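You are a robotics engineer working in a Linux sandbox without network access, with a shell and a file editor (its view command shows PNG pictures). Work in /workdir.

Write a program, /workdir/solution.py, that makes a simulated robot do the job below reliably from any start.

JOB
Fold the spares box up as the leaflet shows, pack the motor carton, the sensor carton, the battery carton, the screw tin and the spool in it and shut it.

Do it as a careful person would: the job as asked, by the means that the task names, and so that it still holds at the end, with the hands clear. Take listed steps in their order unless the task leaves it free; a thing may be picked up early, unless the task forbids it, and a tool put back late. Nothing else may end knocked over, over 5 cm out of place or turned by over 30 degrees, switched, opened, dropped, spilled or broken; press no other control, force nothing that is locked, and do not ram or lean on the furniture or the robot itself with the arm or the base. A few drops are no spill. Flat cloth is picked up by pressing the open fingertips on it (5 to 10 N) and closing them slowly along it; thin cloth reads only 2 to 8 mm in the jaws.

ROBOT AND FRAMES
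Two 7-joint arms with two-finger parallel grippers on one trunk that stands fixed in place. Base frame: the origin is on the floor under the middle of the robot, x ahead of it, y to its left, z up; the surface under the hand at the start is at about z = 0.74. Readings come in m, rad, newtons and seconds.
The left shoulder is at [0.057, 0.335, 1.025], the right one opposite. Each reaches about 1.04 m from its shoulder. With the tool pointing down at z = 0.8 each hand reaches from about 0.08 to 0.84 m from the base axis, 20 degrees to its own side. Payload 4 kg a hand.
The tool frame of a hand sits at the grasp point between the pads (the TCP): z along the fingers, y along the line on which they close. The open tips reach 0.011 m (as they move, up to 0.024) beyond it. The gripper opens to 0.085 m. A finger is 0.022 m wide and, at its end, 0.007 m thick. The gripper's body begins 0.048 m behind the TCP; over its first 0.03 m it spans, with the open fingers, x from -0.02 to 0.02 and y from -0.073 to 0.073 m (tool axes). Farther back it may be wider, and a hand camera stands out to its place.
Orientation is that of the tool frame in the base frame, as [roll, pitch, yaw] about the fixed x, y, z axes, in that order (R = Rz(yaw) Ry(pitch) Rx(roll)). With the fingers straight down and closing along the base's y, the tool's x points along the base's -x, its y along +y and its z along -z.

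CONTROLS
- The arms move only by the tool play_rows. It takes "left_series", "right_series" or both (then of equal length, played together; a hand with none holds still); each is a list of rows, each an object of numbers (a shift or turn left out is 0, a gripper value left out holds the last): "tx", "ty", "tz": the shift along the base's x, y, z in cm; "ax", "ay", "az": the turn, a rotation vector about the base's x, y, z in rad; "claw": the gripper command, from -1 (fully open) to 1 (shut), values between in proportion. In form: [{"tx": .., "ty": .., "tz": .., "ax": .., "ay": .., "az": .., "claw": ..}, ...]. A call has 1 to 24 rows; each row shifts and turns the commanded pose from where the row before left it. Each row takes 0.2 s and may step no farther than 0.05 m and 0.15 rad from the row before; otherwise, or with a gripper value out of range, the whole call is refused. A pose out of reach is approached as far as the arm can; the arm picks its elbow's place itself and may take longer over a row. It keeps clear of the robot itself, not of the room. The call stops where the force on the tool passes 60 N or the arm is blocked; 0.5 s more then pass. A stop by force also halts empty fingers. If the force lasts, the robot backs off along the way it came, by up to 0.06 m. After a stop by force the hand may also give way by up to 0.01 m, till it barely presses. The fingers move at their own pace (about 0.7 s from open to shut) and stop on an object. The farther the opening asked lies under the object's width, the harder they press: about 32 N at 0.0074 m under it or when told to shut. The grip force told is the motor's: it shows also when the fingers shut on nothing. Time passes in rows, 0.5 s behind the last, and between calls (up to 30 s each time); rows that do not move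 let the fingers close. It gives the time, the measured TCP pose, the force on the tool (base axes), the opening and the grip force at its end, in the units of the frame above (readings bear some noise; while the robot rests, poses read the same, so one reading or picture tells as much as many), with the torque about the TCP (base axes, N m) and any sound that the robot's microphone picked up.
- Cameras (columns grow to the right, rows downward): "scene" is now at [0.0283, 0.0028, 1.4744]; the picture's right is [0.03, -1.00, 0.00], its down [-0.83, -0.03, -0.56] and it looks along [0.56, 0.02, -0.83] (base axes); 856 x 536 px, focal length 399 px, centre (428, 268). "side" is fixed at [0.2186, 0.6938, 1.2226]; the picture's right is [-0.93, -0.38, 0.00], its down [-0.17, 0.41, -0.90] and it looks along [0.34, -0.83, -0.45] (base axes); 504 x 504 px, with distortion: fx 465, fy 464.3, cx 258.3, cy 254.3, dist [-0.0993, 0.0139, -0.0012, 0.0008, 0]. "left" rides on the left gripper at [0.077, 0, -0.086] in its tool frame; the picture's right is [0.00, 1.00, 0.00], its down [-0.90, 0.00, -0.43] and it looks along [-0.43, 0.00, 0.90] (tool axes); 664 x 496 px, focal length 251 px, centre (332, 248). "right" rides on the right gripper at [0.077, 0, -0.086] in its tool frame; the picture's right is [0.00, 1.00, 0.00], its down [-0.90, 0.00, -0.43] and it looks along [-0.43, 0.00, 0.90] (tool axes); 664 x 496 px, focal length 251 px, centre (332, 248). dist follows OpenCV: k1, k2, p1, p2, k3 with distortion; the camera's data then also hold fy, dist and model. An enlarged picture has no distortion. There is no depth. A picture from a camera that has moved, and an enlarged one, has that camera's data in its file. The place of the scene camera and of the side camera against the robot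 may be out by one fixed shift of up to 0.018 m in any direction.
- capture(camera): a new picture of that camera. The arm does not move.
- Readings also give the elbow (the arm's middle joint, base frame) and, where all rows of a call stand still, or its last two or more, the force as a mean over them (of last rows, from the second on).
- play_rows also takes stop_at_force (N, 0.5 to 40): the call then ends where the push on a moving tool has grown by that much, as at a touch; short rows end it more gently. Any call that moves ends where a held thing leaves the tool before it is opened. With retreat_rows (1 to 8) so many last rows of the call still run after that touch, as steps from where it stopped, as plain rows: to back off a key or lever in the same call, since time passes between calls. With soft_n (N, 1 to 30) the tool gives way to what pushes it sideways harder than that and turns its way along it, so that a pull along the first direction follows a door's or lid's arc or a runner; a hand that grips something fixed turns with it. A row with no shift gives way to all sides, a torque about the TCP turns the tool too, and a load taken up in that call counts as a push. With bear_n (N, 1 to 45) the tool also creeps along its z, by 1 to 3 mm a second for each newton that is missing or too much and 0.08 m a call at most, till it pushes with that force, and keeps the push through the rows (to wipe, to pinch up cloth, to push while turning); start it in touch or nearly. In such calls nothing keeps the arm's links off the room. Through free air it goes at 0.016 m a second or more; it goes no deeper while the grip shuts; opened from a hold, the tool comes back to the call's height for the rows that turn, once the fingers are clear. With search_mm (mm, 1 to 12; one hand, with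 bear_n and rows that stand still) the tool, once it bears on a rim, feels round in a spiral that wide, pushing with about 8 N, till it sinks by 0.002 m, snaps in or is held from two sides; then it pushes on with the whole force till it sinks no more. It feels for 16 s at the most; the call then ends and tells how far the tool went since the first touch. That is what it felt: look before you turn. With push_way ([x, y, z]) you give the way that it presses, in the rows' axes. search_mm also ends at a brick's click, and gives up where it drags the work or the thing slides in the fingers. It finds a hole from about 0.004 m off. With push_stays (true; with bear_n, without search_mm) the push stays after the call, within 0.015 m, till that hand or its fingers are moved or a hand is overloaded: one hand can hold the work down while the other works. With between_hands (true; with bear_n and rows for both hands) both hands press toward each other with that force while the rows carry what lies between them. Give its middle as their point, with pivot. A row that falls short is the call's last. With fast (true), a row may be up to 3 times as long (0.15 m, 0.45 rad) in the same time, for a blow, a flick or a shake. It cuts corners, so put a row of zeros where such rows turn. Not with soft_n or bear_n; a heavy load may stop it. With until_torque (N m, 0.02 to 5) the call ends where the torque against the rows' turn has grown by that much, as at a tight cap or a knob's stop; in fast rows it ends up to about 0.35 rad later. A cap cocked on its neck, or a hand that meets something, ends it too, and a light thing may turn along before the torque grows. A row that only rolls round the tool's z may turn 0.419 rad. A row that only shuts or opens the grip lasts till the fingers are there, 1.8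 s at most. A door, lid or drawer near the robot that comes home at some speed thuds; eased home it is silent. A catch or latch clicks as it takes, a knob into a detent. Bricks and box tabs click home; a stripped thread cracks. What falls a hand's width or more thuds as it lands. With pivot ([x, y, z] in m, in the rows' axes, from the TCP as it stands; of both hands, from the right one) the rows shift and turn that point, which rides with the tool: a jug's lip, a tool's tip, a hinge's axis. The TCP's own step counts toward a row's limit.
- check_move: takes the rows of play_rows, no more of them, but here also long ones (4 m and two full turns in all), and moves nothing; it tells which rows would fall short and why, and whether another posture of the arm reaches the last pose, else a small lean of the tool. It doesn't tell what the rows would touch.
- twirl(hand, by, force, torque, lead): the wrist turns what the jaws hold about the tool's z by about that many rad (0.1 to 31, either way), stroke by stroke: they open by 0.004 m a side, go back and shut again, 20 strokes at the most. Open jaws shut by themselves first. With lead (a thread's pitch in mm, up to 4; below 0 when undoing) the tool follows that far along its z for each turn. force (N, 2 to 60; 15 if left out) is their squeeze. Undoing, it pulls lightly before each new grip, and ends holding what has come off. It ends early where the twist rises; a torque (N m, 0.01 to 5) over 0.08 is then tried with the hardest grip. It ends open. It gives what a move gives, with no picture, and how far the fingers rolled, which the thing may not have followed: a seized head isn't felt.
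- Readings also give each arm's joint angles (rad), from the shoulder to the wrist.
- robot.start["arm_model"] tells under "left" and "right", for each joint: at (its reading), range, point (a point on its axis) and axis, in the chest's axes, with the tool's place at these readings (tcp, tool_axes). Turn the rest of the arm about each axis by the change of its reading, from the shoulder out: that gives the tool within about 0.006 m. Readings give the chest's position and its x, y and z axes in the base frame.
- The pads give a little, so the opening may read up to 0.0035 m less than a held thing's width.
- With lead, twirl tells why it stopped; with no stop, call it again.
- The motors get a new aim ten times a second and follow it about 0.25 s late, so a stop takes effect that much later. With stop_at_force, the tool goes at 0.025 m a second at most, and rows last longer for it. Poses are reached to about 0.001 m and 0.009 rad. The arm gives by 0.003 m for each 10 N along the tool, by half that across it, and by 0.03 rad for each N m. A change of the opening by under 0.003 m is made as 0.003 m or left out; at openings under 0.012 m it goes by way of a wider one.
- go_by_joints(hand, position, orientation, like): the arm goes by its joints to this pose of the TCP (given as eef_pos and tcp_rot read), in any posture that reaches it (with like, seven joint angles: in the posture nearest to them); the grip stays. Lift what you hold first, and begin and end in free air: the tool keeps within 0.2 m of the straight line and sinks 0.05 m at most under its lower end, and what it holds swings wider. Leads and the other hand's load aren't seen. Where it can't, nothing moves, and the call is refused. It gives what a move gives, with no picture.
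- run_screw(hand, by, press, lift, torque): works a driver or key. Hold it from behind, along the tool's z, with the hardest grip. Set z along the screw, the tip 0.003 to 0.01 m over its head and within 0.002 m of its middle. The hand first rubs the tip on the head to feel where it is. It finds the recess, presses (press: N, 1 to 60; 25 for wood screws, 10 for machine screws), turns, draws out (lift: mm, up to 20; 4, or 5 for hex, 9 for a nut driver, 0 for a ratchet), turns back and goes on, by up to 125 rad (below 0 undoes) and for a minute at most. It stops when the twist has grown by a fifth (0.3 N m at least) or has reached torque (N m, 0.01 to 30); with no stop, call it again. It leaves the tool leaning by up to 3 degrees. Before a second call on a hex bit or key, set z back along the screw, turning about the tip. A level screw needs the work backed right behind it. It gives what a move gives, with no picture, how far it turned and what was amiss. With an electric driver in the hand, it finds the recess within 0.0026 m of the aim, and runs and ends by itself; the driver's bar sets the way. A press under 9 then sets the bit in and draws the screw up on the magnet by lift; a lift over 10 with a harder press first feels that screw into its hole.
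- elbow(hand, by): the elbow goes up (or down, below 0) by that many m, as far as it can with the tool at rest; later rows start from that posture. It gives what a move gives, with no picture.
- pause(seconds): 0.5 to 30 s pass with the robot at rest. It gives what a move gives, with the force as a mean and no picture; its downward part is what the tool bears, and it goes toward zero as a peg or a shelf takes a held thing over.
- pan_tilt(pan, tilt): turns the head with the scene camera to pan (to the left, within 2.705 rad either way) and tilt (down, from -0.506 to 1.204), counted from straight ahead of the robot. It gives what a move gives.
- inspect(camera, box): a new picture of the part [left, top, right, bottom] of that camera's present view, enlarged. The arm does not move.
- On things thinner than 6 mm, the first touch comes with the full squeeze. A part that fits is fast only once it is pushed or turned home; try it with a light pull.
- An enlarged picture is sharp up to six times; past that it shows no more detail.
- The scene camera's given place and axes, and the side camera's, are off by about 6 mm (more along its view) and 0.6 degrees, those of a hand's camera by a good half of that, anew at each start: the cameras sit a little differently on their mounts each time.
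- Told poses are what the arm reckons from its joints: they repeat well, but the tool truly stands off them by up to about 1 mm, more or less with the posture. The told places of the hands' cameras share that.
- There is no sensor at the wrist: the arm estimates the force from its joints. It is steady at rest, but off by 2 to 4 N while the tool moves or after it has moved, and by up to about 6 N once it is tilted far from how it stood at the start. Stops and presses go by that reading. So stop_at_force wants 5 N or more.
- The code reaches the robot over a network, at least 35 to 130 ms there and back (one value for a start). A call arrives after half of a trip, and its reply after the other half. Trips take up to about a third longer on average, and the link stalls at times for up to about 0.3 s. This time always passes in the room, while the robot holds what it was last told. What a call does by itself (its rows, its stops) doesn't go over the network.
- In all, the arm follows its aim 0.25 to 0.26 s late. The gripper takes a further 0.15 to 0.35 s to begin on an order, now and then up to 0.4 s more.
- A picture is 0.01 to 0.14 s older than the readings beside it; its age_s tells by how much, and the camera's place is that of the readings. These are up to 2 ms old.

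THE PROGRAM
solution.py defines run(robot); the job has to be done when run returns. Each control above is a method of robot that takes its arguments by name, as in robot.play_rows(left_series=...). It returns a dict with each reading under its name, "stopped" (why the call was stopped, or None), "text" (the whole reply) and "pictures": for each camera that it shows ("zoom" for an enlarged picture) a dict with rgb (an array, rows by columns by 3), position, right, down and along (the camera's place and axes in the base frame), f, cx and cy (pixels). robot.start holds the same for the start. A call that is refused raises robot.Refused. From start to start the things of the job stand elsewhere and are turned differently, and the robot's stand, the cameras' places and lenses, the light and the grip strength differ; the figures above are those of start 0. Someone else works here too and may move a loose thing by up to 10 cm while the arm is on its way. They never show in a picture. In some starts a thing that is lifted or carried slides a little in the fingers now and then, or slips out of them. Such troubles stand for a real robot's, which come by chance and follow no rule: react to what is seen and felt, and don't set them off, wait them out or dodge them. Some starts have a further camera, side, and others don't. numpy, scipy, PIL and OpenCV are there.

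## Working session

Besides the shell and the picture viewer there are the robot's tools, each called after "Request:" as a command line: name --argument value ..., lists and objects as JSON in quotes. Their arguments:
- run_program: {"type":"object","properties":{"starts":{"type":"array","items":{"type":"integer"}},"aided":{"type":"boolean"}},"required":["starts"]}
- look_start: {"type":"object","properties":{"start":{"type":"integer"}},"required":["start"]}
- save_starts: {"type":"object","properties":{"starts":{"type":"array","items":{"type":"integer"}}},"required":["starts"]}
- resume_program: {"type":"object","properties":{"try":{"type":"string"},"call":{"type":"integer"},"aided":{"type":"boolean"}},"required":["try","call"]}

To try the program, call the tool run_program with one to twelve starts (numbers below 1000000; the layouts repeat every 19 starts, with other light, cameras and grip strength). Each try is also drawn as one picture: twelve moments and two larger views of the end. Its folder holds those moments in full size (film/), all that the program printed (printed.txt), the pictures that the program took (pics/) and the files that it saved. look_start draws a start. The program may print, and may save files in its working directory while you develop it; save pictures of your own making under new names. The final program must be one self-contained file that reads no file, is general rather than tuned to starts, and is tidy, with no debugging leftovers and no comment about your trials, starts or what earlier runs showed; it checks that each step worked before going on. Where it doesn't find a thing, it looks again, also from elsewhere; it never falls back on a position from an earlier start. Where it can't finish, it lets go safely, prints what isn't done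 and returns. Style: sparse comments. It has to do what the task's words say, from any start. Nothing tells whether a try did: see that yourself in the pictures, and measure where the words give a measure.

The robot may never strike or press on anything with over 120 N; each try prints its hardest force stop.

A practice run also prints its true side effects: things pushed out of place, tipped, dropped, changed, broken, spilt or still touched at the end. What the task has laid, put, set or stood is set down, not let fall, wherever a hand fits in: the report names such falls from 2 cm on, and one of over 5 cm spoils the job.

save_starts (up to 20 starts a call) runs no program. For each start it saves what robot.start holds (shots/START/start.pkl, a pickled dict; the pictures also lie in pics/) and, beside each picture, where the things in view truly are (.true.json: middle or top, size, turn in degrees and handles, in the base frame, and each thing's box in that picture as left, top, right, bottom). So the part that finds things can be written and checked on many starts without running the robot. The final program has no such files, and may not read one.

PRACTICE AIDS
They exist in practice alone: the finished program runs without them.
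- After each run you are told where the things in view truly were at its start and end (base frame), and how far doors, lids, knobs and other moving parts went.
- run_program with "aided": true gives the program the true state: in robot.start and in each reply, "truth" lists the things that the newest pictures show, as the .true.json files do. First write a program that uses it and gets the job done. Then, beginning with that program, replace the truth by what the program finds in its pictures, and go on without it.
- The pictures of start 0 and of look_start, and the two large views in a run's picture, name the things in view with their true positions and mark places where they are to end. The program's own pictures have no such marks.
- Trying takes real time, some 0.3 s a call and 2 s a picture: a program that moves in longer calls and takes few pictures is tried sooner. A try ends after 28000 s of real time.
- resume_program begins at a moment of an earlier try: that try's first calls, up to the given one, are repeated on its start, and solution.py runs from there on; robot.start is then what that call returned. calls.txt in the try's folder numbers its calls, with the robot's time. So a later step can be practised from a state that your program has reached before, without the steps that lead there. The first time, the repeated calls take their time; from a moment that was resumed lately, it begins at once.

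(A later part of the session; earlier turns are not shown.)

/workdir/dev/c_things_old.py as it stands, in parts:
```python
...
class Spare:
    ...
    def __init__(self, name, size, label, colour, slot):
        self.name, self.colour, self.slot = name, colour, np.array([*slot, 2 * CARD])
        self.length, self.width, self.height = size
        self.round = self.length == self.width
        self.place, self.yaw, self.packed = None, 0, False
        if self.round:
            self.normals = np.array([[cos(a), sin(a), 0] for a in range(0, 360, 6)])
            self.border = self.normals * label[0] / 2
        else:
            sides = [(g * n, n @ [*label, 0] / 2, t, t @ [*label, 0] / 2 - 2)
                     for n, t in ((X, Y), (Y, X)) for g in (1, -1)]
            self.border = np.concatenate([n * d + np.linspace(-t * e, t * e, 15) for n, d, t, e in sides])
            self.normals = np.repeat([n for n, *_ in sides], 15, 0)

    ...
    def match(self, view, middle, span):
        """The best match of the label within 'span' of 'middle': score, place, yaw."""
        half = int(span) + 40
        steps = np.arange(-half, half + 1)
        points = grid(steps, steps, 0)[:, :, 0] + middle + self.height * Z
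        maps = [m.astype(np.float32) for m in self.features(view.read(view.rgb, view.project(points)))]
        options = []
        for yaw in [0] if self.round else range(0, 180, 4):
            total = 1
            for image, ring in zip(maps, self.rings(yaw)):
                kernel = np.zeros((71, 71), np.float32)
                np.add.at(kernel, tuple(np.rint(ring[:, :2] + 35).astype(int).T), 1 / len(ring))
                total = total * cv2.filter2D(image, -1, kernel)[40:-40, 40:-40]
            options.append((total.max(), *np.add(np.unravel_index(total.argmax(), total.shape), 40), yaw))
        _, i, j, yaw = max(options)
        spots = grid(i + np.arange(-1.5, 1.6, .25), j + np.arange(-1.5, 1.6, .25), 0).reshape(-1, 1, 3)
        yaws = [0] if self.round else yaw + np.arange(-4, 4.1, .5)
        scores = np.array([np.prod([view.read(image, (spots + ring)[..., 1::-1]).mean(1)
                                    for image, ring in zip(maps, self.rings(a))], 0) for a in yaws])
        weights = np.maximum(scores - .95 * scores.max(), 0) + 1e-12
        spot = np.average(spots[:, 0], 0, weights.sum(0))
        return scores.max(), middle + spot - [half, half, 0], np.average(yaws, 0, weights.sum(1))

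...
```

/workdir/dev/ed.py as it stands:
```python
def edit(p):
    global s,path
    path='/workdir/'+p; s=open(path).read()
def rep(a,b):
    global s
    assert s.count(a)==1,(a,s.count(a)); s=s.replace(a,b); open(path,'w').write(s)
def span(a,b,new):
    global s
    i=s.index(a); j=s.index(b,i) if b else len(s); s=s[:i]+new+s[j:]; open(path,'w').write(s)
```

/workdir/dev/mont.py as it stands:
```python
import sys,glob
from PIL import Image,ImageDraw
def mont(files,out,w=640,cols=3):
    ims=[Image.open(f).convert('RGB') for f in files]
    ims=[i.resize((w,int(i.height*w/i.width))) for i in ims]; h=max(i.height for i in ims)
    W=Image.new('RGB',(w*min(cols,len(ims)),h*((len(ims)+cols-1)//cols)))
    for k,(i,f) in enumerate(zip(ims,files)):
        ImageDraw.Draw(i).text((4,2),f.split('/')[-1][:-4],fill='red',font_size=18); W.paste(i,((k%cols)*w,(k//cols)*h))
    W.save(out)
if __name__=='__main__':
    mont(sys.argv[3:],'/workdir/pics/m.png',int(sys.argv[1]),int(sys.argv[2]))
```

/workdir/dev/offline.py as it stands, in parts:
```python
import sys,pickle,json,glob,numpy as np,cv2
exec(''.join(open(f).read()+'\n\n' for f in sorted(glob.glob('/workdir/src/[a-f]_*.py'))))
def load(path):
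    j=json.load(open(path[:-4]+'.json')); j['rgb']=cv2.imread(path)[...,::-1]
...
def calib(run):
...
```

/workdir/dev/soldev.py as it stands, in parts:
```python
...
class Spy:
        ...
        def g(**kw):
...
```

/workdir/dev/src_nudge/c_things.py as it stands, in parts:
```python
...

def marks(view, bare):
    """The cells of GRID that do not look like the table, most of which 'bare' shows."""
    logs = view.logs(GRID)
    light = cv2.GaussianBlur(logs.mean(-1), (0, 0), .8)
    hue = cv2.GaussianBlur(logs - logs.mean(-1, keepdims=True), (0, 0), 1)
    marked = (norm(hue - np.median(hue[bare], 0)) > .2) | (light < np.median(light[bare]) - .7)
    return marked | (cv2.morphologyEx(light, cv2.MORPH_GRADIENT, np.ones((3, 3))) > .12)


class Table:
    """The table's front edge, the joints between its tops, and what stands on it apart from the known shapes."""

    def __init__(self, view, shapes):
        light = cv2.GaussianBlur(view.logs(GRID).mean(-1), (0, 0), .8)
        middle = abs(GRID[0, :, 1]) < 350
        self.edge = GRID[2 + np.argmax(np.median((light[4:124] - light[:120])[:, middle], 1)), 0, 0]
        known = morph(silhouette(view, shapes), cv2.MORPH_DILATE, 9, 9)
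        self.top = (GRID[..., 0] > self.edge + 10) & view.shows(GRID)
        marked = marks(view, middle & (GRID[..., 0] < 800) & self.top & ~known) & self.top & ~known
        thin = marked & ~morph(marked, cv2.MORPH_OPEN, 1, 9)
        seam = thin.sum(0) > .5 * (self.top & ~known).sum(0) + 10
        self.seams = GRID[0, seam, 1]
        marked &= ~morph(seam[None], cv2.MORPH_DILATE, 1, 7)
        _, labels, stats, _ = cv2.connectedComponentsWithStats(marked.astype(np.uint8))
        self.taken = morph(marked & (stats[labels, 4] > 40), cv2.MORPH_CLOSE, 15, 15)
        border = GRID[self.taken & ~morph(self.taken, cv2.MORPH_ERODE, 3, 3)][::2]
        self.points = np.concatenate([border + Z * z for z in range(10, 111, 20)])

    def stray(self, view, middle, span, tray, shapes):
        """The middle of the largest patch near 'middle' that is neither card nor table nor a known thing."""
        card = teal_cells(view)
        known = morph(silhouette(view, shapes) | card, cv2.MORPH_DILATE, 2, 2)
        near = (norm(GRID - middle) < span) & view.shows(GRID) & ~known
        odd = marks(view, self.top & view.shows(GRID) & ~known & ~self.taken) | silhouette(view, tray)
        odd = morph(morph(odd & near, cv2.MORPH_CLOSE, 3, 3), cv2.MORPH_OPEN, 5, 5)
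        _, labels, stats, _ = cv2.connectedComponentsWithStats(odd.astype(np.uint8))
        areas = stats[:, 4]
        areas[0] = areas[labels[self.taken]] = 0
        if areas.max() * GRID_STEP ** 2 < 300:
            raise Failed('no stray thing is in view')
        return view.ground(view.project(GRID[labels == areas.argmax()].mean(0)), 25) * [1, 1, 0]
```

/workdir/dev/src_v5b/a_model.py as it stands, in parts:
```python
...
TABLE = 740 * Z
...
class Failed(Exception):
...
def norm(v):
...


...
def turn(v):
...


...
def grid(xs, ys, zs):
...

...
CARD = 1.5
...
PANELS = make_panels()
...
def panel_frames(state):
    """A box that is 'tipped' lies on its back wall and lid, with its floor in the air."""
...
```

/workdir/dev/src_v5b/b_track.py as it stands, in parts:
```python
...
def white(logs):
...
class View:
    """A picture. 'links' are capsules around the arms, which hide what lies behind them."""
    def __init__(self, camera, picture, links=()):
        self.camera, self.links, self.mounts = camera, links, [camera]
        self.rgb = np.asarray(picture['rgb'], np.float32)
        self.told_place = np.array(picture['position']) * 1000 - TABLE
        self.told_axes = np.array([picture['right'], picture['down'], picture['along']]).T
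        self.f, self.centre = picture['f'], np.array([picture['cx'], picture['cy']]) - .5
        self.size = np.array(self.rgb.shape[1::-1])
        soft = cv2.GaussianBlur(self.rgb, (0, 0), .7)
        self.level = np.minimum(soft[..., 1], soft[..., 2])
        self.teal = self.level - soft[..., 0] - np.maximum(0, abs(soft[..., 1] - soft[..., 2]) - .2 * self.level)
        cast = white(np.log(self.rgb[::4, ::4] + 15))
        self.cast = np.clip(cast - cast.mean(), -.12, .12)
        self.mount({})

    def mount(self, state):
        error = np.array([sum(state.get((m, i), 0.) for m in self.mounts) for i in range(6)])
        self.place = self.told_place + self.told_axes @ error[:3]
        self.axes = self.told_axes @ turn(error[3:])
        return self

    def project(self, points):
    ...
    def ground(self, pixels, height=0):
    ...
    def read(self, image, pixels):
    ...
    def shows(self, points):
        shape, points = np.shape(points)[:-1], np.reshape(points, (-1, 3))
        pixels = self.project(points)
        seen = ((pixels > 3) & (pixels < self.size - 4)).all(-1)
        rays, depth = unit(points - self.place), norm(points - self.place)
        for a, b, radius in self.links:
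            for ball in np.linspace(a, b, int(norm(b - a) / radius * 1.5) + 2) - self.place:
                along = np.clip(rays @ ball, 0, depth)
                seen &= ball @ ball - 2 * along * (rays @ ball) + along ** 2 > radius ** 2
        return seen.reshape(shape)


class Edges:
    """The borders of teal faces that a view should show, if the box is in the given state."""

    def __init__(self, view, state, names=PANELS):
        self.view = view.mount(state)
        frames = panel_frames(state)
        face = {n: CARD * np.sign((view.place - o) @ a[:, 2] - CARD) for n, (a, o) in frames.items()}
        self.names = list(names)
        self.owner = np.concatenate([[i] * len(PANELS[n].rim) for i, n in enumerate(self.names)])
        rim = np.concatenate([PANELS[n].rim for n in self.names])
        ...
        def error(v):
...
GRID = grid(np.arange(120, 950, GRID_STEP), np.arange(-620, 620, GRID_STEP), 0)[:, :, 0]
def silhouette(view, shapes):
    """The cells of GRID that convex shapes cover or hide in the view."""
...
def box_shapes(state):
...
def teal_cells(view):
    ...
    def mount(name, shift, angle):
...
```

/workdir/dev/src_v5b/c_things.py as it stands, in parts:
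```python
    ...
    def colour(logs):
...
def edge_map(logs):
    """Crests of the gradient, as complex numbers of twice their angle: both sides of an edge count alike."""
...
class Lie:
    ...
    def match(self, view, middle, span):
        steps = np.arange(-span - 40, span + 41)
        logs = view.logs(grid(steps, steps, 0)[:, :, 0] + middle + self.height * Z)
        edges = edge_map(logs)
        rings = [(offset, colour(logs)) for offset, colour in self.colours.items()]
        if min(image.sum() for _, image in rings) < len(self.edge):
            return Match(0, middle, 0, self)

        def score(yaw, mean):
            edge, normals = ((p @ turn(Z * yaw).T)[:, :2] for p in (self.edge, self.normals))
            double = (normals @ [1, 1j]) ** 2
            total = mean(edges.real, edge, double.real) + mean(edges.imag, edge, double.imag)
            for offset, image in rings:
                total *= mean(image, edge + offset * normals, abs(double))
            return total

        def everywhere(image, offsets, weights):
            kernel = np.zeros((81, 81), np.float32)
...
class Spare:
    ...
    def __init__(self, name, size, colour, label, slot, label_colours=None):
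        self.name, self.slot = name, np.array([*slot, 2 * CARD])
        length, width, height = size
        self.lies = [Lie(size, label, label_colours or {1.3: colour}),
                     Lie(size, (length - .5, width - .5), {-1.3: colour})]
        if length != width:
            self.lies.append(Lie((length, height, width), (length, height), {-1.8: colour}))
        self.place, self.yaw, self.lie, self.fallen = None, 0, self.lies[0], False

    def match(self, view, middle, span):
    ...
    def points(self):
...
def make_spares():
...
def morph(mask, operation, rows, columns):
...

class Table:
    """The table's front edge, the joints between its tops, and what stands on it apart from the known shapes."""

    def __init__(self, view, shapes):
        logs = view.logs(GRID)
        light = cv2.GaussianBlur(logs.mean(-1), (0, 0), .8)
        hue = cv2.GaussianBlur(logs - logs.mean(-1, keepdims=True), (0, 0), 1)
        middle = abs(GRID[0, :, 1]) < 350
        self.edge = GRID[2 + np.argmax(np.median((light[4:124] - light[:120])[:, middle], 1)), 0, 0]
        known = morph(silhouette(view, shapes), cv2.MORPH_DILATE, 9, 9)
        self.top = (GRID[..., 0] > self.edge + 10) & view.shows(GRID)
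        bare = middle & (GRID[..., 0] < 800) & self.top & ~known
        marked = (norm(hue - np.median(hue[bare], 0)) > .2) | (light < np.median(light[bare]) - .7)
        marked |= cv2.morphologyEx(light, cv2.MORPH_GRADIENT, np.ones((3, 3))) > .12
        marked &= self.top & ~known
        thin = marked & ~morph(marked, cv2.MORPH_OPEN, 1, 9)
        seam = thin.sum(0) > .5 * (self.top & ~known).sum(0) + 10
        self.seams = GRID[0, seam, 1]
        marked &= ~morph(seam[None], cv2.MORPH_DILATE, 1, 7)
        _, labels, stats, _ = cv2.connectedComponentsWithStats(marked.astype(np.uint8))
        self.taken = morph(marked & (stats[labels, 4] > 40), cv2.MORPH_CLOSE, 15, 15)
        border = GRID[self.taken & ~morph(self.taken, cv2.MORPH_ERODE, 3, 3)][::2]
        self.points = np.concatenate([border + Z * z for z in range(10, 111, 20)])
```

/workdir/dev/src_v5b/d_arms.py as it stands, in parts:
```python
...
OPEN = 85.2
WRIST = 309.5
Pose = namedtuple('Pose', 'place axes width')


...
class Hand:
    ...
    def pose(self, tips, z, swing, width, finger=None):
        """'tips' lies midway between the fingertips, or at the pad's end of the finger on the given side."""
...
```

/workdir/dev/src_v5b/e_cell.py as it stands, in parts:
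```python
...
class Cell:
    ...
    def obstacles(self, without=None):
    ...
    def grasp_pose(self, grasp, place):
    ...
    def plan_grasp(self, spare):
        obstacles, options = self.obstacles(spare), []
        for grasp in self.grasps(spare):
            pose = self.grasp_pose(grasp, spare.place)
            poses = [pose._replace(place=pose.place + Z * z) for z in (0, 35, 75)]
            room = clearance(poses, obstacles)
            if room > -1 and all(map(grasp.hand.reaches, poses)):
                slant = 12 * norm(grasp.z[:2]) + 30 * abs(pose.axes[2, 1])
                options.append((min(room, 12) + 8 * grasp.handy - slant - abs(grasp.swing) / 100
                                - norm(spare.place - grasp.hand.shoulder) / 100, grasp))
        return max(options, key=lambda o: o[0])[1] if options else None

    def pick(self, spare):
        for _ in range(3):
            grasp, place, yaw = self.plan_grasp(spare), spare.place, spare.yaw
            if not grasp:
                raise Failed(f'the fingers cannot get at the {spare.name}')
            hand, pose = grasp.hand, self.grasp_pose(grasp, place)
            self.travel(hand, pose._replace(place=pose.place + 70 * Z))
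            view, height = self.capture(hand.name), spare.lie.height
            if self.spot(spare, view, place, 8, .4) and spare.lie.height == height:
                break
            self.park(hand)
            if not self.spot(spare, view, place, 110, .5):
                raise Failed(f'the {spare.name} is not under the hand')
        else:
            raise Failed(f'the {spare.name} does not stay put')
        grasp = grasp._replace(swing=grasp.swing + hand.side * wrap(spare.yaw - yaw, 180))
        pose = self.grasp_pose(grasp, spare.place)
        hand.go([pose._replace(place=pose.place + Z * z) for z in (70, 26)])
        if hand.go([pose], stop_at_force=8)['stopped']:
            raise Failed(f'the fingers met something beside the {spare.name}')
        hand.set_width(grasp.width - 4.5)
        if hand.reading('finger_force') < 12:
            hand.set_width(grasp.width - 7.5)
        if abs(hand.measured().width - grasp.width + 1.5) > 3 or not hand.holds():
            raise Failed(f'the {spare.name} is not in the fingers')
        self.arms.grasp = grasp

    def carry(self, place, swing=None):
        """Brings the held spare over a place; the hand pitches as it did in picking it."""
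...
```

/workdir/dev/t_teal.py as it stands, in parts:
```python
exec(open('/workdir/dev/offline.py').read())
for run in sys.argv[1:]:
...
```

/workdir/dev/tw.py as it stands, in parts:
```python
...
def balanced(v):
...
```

```bash
cd /workdir
python3 - <<'E'
exec(open('/workdir/dev/ed.py').read())
edit('src/b_track.py')
span("        soft = cv2.GaussianBlur(self.rgb","        self.mount({})","""        cast = white(np.log(self.rgb[::4, ::4] + 15))
        self.cast = np.clip(cast - cast.mean(), -.12, .12)
        soft = cv2.GaussianBlur(self.rgb + 15, (0, 0), .7) * np.exp(-self.cast) - 15
        self.level = np.minimum(soft[..., 1], soft[..., 2])
        self.teal = self.level - soft[..., 0] - np.maximum(0, abs(soft[..., 1] - soft[..., 2]) - .2 * self.level)
""")
rep("""        self.axes = self.told_axes @ turn(error[3:])
""","""        self.axes, self.state = self.told_axes @ turn(error[3:]), state
""")
rep("""        return seen.reshape(shape)
""","""        return seen.reshape(shape)

    def covered(self, points):
        \"\"\"Which points of a level grid the box hides.\"\"\"
        mask = np.zeros(self.level.shape, np.float32)
        for name, (axes, origin) in panel_frames(self.state).items():
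            card = origin + PANELS[name].points @ axes.T
            pixels = np.clip(self.project(card[card[:, 2] > points[0, 0, 2]]), -9999, 9999)
            if len(pixels):
                cv2.fillConvexPoly(mask, cv2.convexHull(np.rint(pixels).astype(np.int32)), 1)
        return self.read(mask, self.project(points))
""")
edit('src/c_things.py')
span("        logs = view.logs(grid(steps","        if min(image.sum()","""        points = grid(steps, steps, 0)[:, :, 0] + middle + self.height * Z
        logs, seen = view.logs(points), 1 - cv2.dilate(view.covered(points), np.ones((3, 3)))
        edges = edge_map(logs) * seen
        rings = [(offset, colour(logs) * seen) for offset, colour in self.colours.items()]
""")
rep("""            return total

""","""            return total / np.maximum(mean(seen, edge, abs(double)) + .05, .5).clip(max=1) ** (1 + len(rings))

""")
rep("""        self.place, self.yaw, self.lie, self.fallen = None, 0, self.lies[0], False
""","""        self.place, self.yaw, self.lie, self.fallen, self.tried = None, 0, self.lies[0], False, []
""")
edit('src/e_cell.py')
span("                slant = 12 * norm","        return max(options, key","""                slant = 12 * norm(grasp.z[:2]) + 30 * abs(pose.axes[2, 1])
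                sight = np.linspace(spare.place + spare.lie.height * Z, poses[-1].place + pose.axes @ CAMERA, 40)
                blind = obstacles.query(sight)[0].min() < 7
                misses = sum(g.hand is grasp.hand and abs(g.swing - grasp.swing) < 20 for g in spare.tried)
                options.append((min(room, 12) + 8 * grasp.handy - 12 * blind - 3 * misses - slant
                                - (abs(grasp.swing) + norm(spare.place - grasp.hand.shoulder)) / 100, grasp))
""")
rep("""            hand, pose = grasp.hand, self.grasp_pose(grasp, place)
""","""            hand, pose = grasp.hand, self.grasp_pose(grasp, place)
            spare.tried.append(grasp)
""")
rep("""        self.arms.grasp = grasp

    def carry""","""        self.arms.grasp, spare.tried = grasp, []

    def carry""")
edit('src/d_arms.py')
rep("WRIST = 309.5\n","WRIST = 309.5\nCAMERA = np.array([77, 0, -86])\n")
E
python3 dev/t_agree.py $(ls runs | grep ^084_start) | cut -c1-100; ls runs/061_start31/d*.png runs/062_start31/d*.png; cat runs/061_start31/printed.txt runs/062_start31/printed.txt | grep -E "SLIP|FAILED" | cut -c1-120 | uniq | head -50
```

```text
084_start342 x=457.1 y=15.6 yaw=161.8 all=0.85 0.97 0.82 0.85 0.85 0.69 0.87 0.87 0.90 0.70 cast [ 0
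084_start360 x=450.2 y=46.6 yaw=161.5 all=0.84 0.98 0.82 0.85 0.85 0.67 0.86 0.88 0.90 0.61 cast [ 0
084_start381 x=381.7 y=-108.1 yaw=-0.4 all=0.85 0.98 0.88 0.87 0.90 0.61 0.83 0.90 0.85 0.77 cast [ 
084_start382 x=498.2 y=-49.7 yaw=156.0 all=0.84 0.95 0.84 0.87 0.85 0.62 0.83 0.82 0.89 0.79 cast [ 
084_start383 x=548.7 y=92.5 yaw=192.3 all=0.82 0.96 0.77 0.88 0.93 0.55 0.78 0.91 0.95 0.58 cast [ 0
084_start385 x=385.3 y=131.6 yaw=189.0 all=0.84 0.98 0.83 0.85 0.88 0.67 0.87 0.85 0.88 0.58 cast [ 
084_start390 x=506.0 y=61.7 yaw=151.9 all=0.86 0.97 0.85 0.85 0.86 0.73 0.87 0.89 0.89 0.70 cast [ 0
084_start393 x=404.2 y=-72.2 yaw=202.8 all=0.85 0.98 0.80 0.89 0.89 0.66 0.87 0.82 0.91 0.69 cast [ 
084_start394 x=399.1 y=108.8 yaw=8.8 all=0.80 0.96 0.86 0.66 0.86 0.69 0.89 0.88 0.88 0.47 cast [ 0.
084_start395 x=414.3 y=97.2 yaw=157.9 all=0.85 0.98 0.86 0.84 0.85 0.70 0.87 0.88 0.89 0.66 cast [-0
084_start396 x=372.5 y=-38.0 yaw=192.1 all=0.85 0.97 0.83 0.89 0.89 0.65 0.87 0.87 0.88 0.70 cast [-
084_start397 x=434.3 y=64.2 yaw=11.4 all=0.85 0.96 0.83 0.83 0.87 0.83 0.86 0.87 0.89 0.59 cast [ 0.
runs/061_start31/d0333.png
runs/061_start31/d0370.png
runs/061_start31/d0404.png
runs/061_start31/d0423.png
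runs/061_start31/d0440.png
runs/061_start31/d0481.png
runs/061_start31/d0522.png
runs/061_start31/d0561.png
runs/061_start31/d0616.png
runs/061_start31/d0632.png
runs/061_start31/d0643.png
runs/062_start31/d0333.png
runs/062_start31/d0349.png
runs/062_start31/d0386.png
runs/062_start31/d0438.png
runs/062_start31/d0491.png
runs/062_start31/d0559.png
runs/062_start31/d0593.png
runs/062_start31/d0646.png
runs/062_start31/d0701.png
runs/062_start31/d0754.png
runs/062_start31/d0811.png
runs/062_start31/d0868.png
runs/062_start31/d0921.png
runs/062_start31/d0994.png
runs/062_start31/d1047.png
runs/062_start31/d1100.png
runs/062_start31/d1153.png
runs/062_start31/d1206.png
runs/062_start31/d1318.png
runs/062_start31/d1379.png
runs/062_start31/d1440.png
SLIP motor  at [-91. -35. 104.] -> [-23. -38.  13.] True
SLIP sensor at [-102.  -99.  104.] -> [ -77. -106.   15.] True
SLIP sensor at [-73. -17. 104.] -> [-20. -42.  18.] True
SLIP batter at [-112.   19.  103.] -> [-132.   83.    8.] True
SLIP batter at [-81.  -1. 103.] -> [-76.  10.  20.] True
FAILED 477 pack the battery carton : the battery carton is not where it was put
FAILED 501 pack the battery carton : the battery carton is not where it was put
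SLIP screw  at [-86.  35. 103.] -> [-77.  34.  22.] True
FAILED 558 pack the screw tin : the screw tin is not in view
FAILED 597 pack the screw tin : the screw tin is not in view
SLIP spool at [-107.   37.  102.] -> [-164.   27.    9.] True
SLIP spool at [-85.  29. 103.] -> [-2. 11. 12.] True
FAILED 639 pack the spool : the fingers met something beside the spool
FAILED 650 pack the spool : the fingers met something beside the spool
SLIP motor  at [-91. -35. 104.] -> [-23. -37.  13.] True
SLIP motor  at [-20. -37.  68.] -> [-24. -40.  13.] True
SLIP sensor at [-73. -28. 104.] -> [-24. -16.  24.] True
FAILED 422 pack the sensor carton : the sensor carton is not in view
FAILED 434 pack the sensor carton : nothing was felt under the hand
FAILED 474 pack the sensor carton : the sensor carton is not in view
FAILED 527 pack the sensor carton : the sensor carton is not in view
FAILED 539 pack the sensor carton : nothing was felt under the hand
SLIP batter at [-112.   19.  103.] -> [-133.   74.   17.] True
SLIP batter at [-81.  -0. 104.] -> [-64.   0.  40.] True
FAILED 629 pack the battery carton : the battery carton is not in view
SLIP screw  at [-86.  35. 103.] -> [-77.  33.  22.] True
FAILED 737 pack the screw tin : the screw tin is not in view
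FAILED 794 pack the screw tin : the screw tin is not in view
FAILED 851 pack the screw tin : the screw tin is not in view
FAILED 904 pack the screw tin : the screw tin is not in view
FAILED 957 pack the screw tin : the screw tin is not in view
SLIP spool at [-107.   37.  102.] -> [-114.   49.   21.] True
FAILED 1030 pack the spool : the spool is not in view
FAILED 1083 pack the spool : the spool is not in view
FAILED 1136 pack the spool : the spool is not in view
FAILED 1189 pack the spool : the spool is not in view
FAILED 1242 pack the spool : the spool is not in view
FAILED 1302 check the contents : the sensor carton is not in view
FAILED 1314 check the contents : nothing was felt under the hand
FAILED 1362 check the contents : the sensor carton is not in view
FAILED 1423 check the contents : the sensor carton is not in view
FAILED 1484 check the contents : the sensor carton is not in view
FAILED 1528 shut the lid : the box is not where it was
FAILED 1534 shut the lid : the box is not where it was
FAILED 1540 shut the lid : the box is not where it was
FAILED 1546 shut the lid : the box is not where it was
FAILED 1552 shut the lid : the box is not where it was
```

```bash
cd /workdir; python3 dev/mont.py 400 4 runs/061_start31/d0{333,370,404,423,440,522,616}.png runs/062_start31/d0{386,593,994}.png runs/062_start31/d1318.png
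```

```text
(no output)
```

View /workdir/pics/m.png

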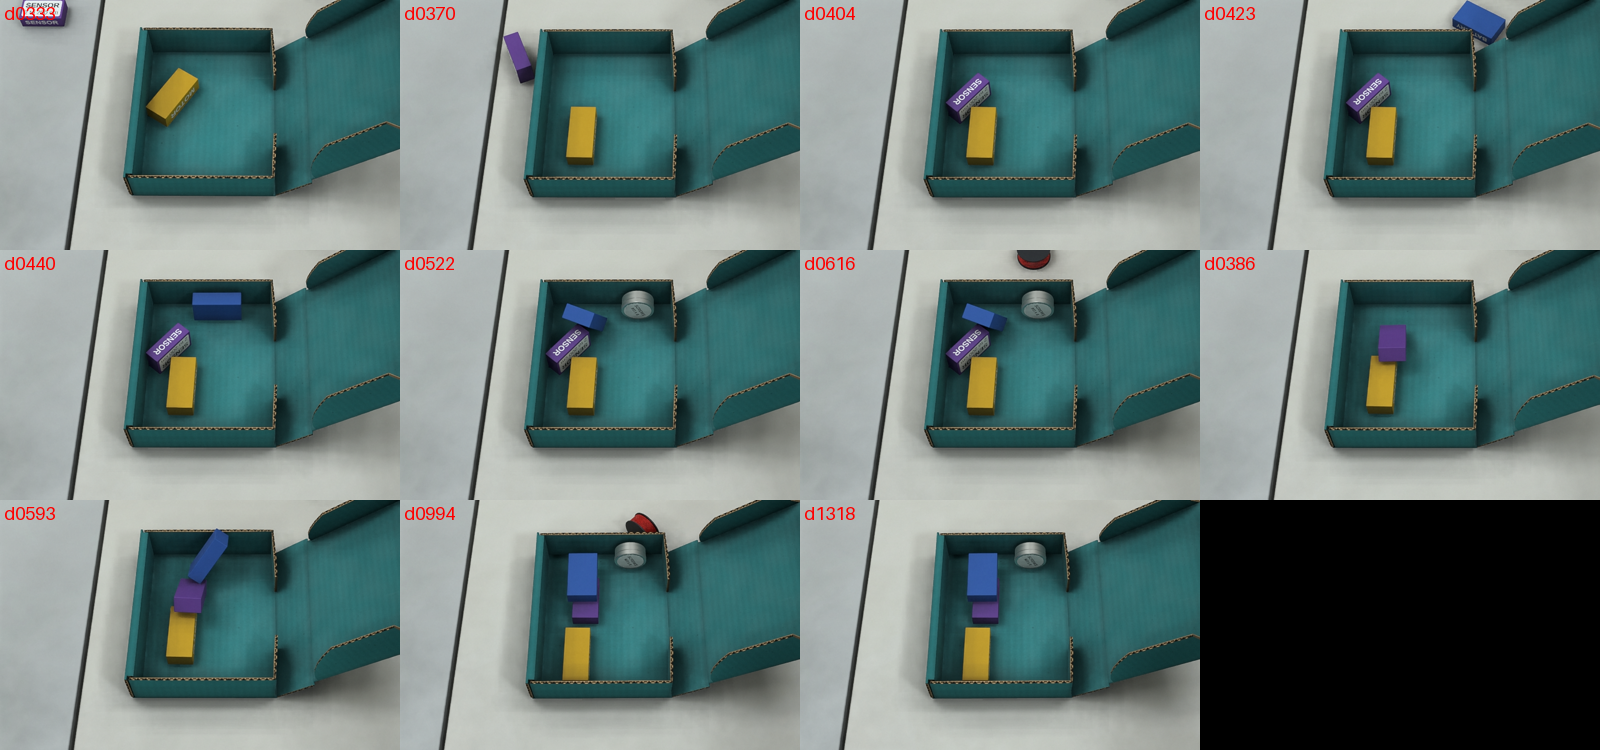

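```bash
cd /workdir; python3 - <<'E'
exec(open('/workdir/dev/ed.py').read())
edit('src/c_things.py')
span("class Table:",None,'''def marks(view, bare):
    """The cells of GRID that do not look like the bare ones."""
    logs = view.logs(GRID)
    light = cv2.GaussianBlur(logs.mean(-1), (0, 0), .8)
    hue = cv2.GaussianBlur(logs - logs.mean(-1, keepdims=True), (0, 0), 1)
    marked = (norm(hue - np.median(hue[bare], 0)) > .2) | (light < np.median(light[bare]) - .7)
    return marked | (cv2.morphologyEx(light, cv2.MORPH_GRADIENT, np.ones((3, 3))) > .12)


class Table:
    """The table's front edge, the joints between its tops, and what stands on it apart from the known shapes."""

    def __init__(self, view, shapes):
        light = cv2.GaussianBlur(view.logs(GRID).mean(-1), (0, 0), .8)
        middle = abs(GRID[0, :, 1]) < 350
        self.edge = GRID[2 + np.argmax(np.median((light[4:124] - light[:120])[:, middle], 1)), 0, 0]
        self.top = (GRID[..., 0] > self.edge + 10) & view.shows(GRID)
        unknown = self.top & ~morph(silhouette(view, shapes), cv2.MORPH_DILATE, 9, 9)
        marked = marks(view, middle & (GRID[..., 0] < 800) & unknown) & unknown
        thin = marked & ~morph(marked, cv2.MORPH_OPEN, 1, 9)
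        seam = thin.sum(0) > .5 * unknown.sum(0) + 10
        self.seams = GRID[0, seam, 1]
        marked &= ~morph(seam[None], cv2.MORPH_DILATE, 1, 7)
        _, labels, stats, _ = cv2.connectedComponentsWithStats(marked.astype(np.uint8))
        self.taken = morph(marked & (stats[labels, 4] > 40), cv2.MORPH_CLOSE, 15, 15)
        border = GRID[self.taken & ~morph(self.taken, cv2.MORPH_ERODE, 3, 3)][::2]
        self.points = np.concatenate([border + Z * z for z in range(10, 111, 20)])

    def stray(self, view, spare, span, others):
        """The points of a patch near the spare's place that has its colour and is neither card nor table."""
        free = self.top & ~self.taken & view.shows(GRID) & ~teal_cells(view)
        odd = marks(view, free) | silhouette(view, box_shapes(view.state)[:1])
        coloured = spare.colour(view.logs(GRID)) > .5
        odd &= ~silhouette(view, others) | coloured & (spare.colour is not silver)
        odd &= free & (norm(GRID - spare.place) < span)
        odd = morph(morph(odd, cv2.MORPH_CLOSE, 3, 3), cv2.MORPH_OPEN, 5, 5)
        labels = cv2.connectedComponents(odd.astype(np.uint8))[1]
        votes = np.bincount(labels[odd & coloured], minlength=1)
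        if votes.max() < 12:
            raise Failed(f'the {spare.name} is not in view')
        return view.ground(view.project(GRID[labels == votes.argmax()]), 25)
''')
rep("        self.name, self.slot = name, np.array([*slot, 2 * CARD])","        self.name, self.colour, self.slot = name, colour, np.array([*slot, 2 * CARD])")
E
cat > dev/t_stray.py <<'E'
exec(open('/workdir/dev/offline.py').read())
ims=[]
for f in sys.argv[1:]:
    d=pickle.load(open(f,'rb')); v=View(d['view']['camera'],d['view'],d['view']['links']).mount(d['state'])
    T=Table.__new__(Table); T.__dict__=d['table']; t=d['truth']
    s=next(s for s in make_spares() if s.name==t['name']); s.place=d['middle']
    im=v.rgb[...,::-1].astype(np.uint8).copy()
    try:
        P=T.stray(v,s,d['span'],d['shapes'])
        (x,y),(a,b),yaw=cv2.minAreaRect(P[:,:2].astype(np.float32))
        print(f[-9:],s.name[:6],d['span'],'err',(np.array([x,y])-np.array(t['centre'][:2])*1000).round(),'%.0f x %.0f @%.0f'%(a,b,yaw))
        for p in v.project(P): cv2.circle(im,tuple(np.rint(p).astype(int)),0,(0,0,255),-1)
        cv2.polylines(im,[np.rint(v.project(np.c_[cv2.boxPoints(((x,y),(a,b),yaw)),[25]*4])).astype(np.int32)],True,(0,255,0))
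    except Failed as e: print(f[-9:],e)
    c=np.clip(v.project(np.array(t['centre'])*1000-TABLE),100,v.size-100).astype(int)
    im=cv2.resize(im[c[1]-100:c[1]+100,c[0]-100:c[0]+100],(260,260)); cv2.putText(im,f[-9:-4],(3,16),0,.6,(0,0,255),2); ims.append(im)
while len(ims)%6: ims.append(ims[0]*0)
cv2.imwrite('/workdir/pics/m.png',np.vstack([np.hstack(ims[i:i+6]) for i in range(0,len(ims),6)]))
E
ls runs/062_start31/y*.pkl | wc -l; python3 dev/t_stray.py $(ls runs/062_start31/y*.pkl | awk 'NR<=12 || NR%6==0 || NR%6==5' | head -24)
```

```text
36Traceback (most recent call last):
  File "/workdir/dev/t_stray.py", line 9, in <module>
    P=T.stray(v,s,d['span'],d['shapes'])
  File "<string>", line 558, in stray
  File "<string>", line 348, in box_shapes
  File "<string>", line 136, in panel_frames
KeyError: 'tipped'
```

View /workdir/pics/m.png

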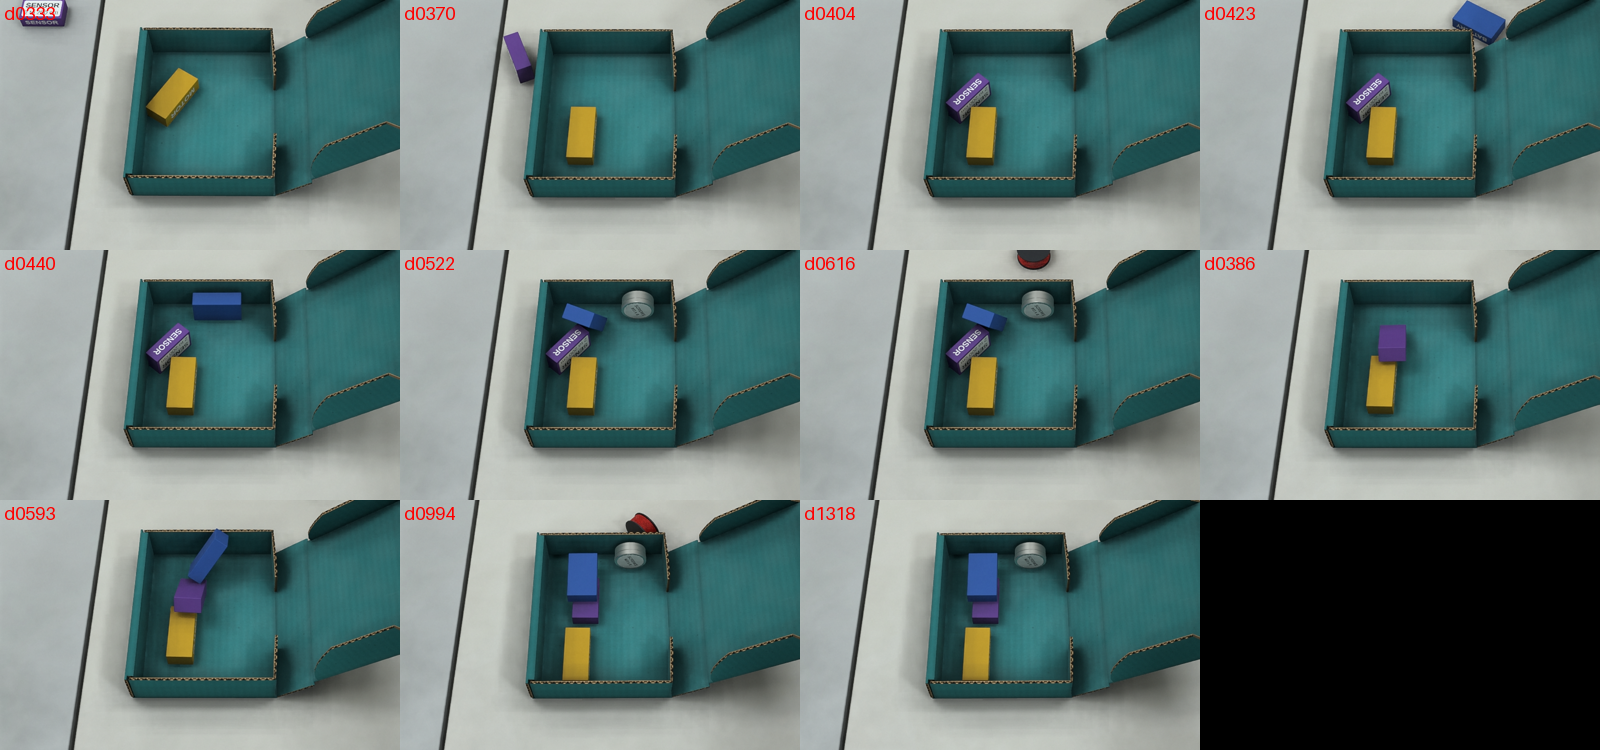

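```bash
cd /workdir; sed -i "s/.mount(d\['state'\])/.mount({'tipped':0,**d['state']})/" dev/t_stray.py; python3 dev/t_stray.py $(ls runs/062_start31/y*.pkl | awk 'NR<=10 || NR%6==0 || NR%6==5' | head -18)
```

```text
y0428.pkl sensor 130 err [0. 1.] 55 x 33 @0
y0432.pkl the sensor carton is not in view
y0480.pkl sensor 130 err [0. 1.] 55 x 33 @0
y0484.pkl the sensor carton is not in view
y0533.pkl the sensor carton is not in view
y0537.pkl the sensor carton is not in view
y0635.pkl batter 130 err [-9.  1.] 46 x 101 @57
y0639.pkl batter 50 err [-8.  0.] 44 x 88 @59
y0743.pkl screw  130 err [ 7. -1.] 31 x 33 @0
y0747.pkl screw  50 err [ 7. -1.] 33 x 31 @90
y0800.pkl screw  130 err [ 6. -0.] 29 x 31 @0
y0804.pkl screw  50 err [ 5. -1.] 31 x 33 @0
y0963.pkl screw  130 err [-183.   45.] 35 x 9 @90
y0967.pkl the screw tin is not in view
y1142.pkl spool 130 err [-109.   19.] 32 x 23 @90
y1146.pkl the spool is not in view
y1308.pkl the sensor carton is not in view
y1312.pkl the sensor carton is not in view
```

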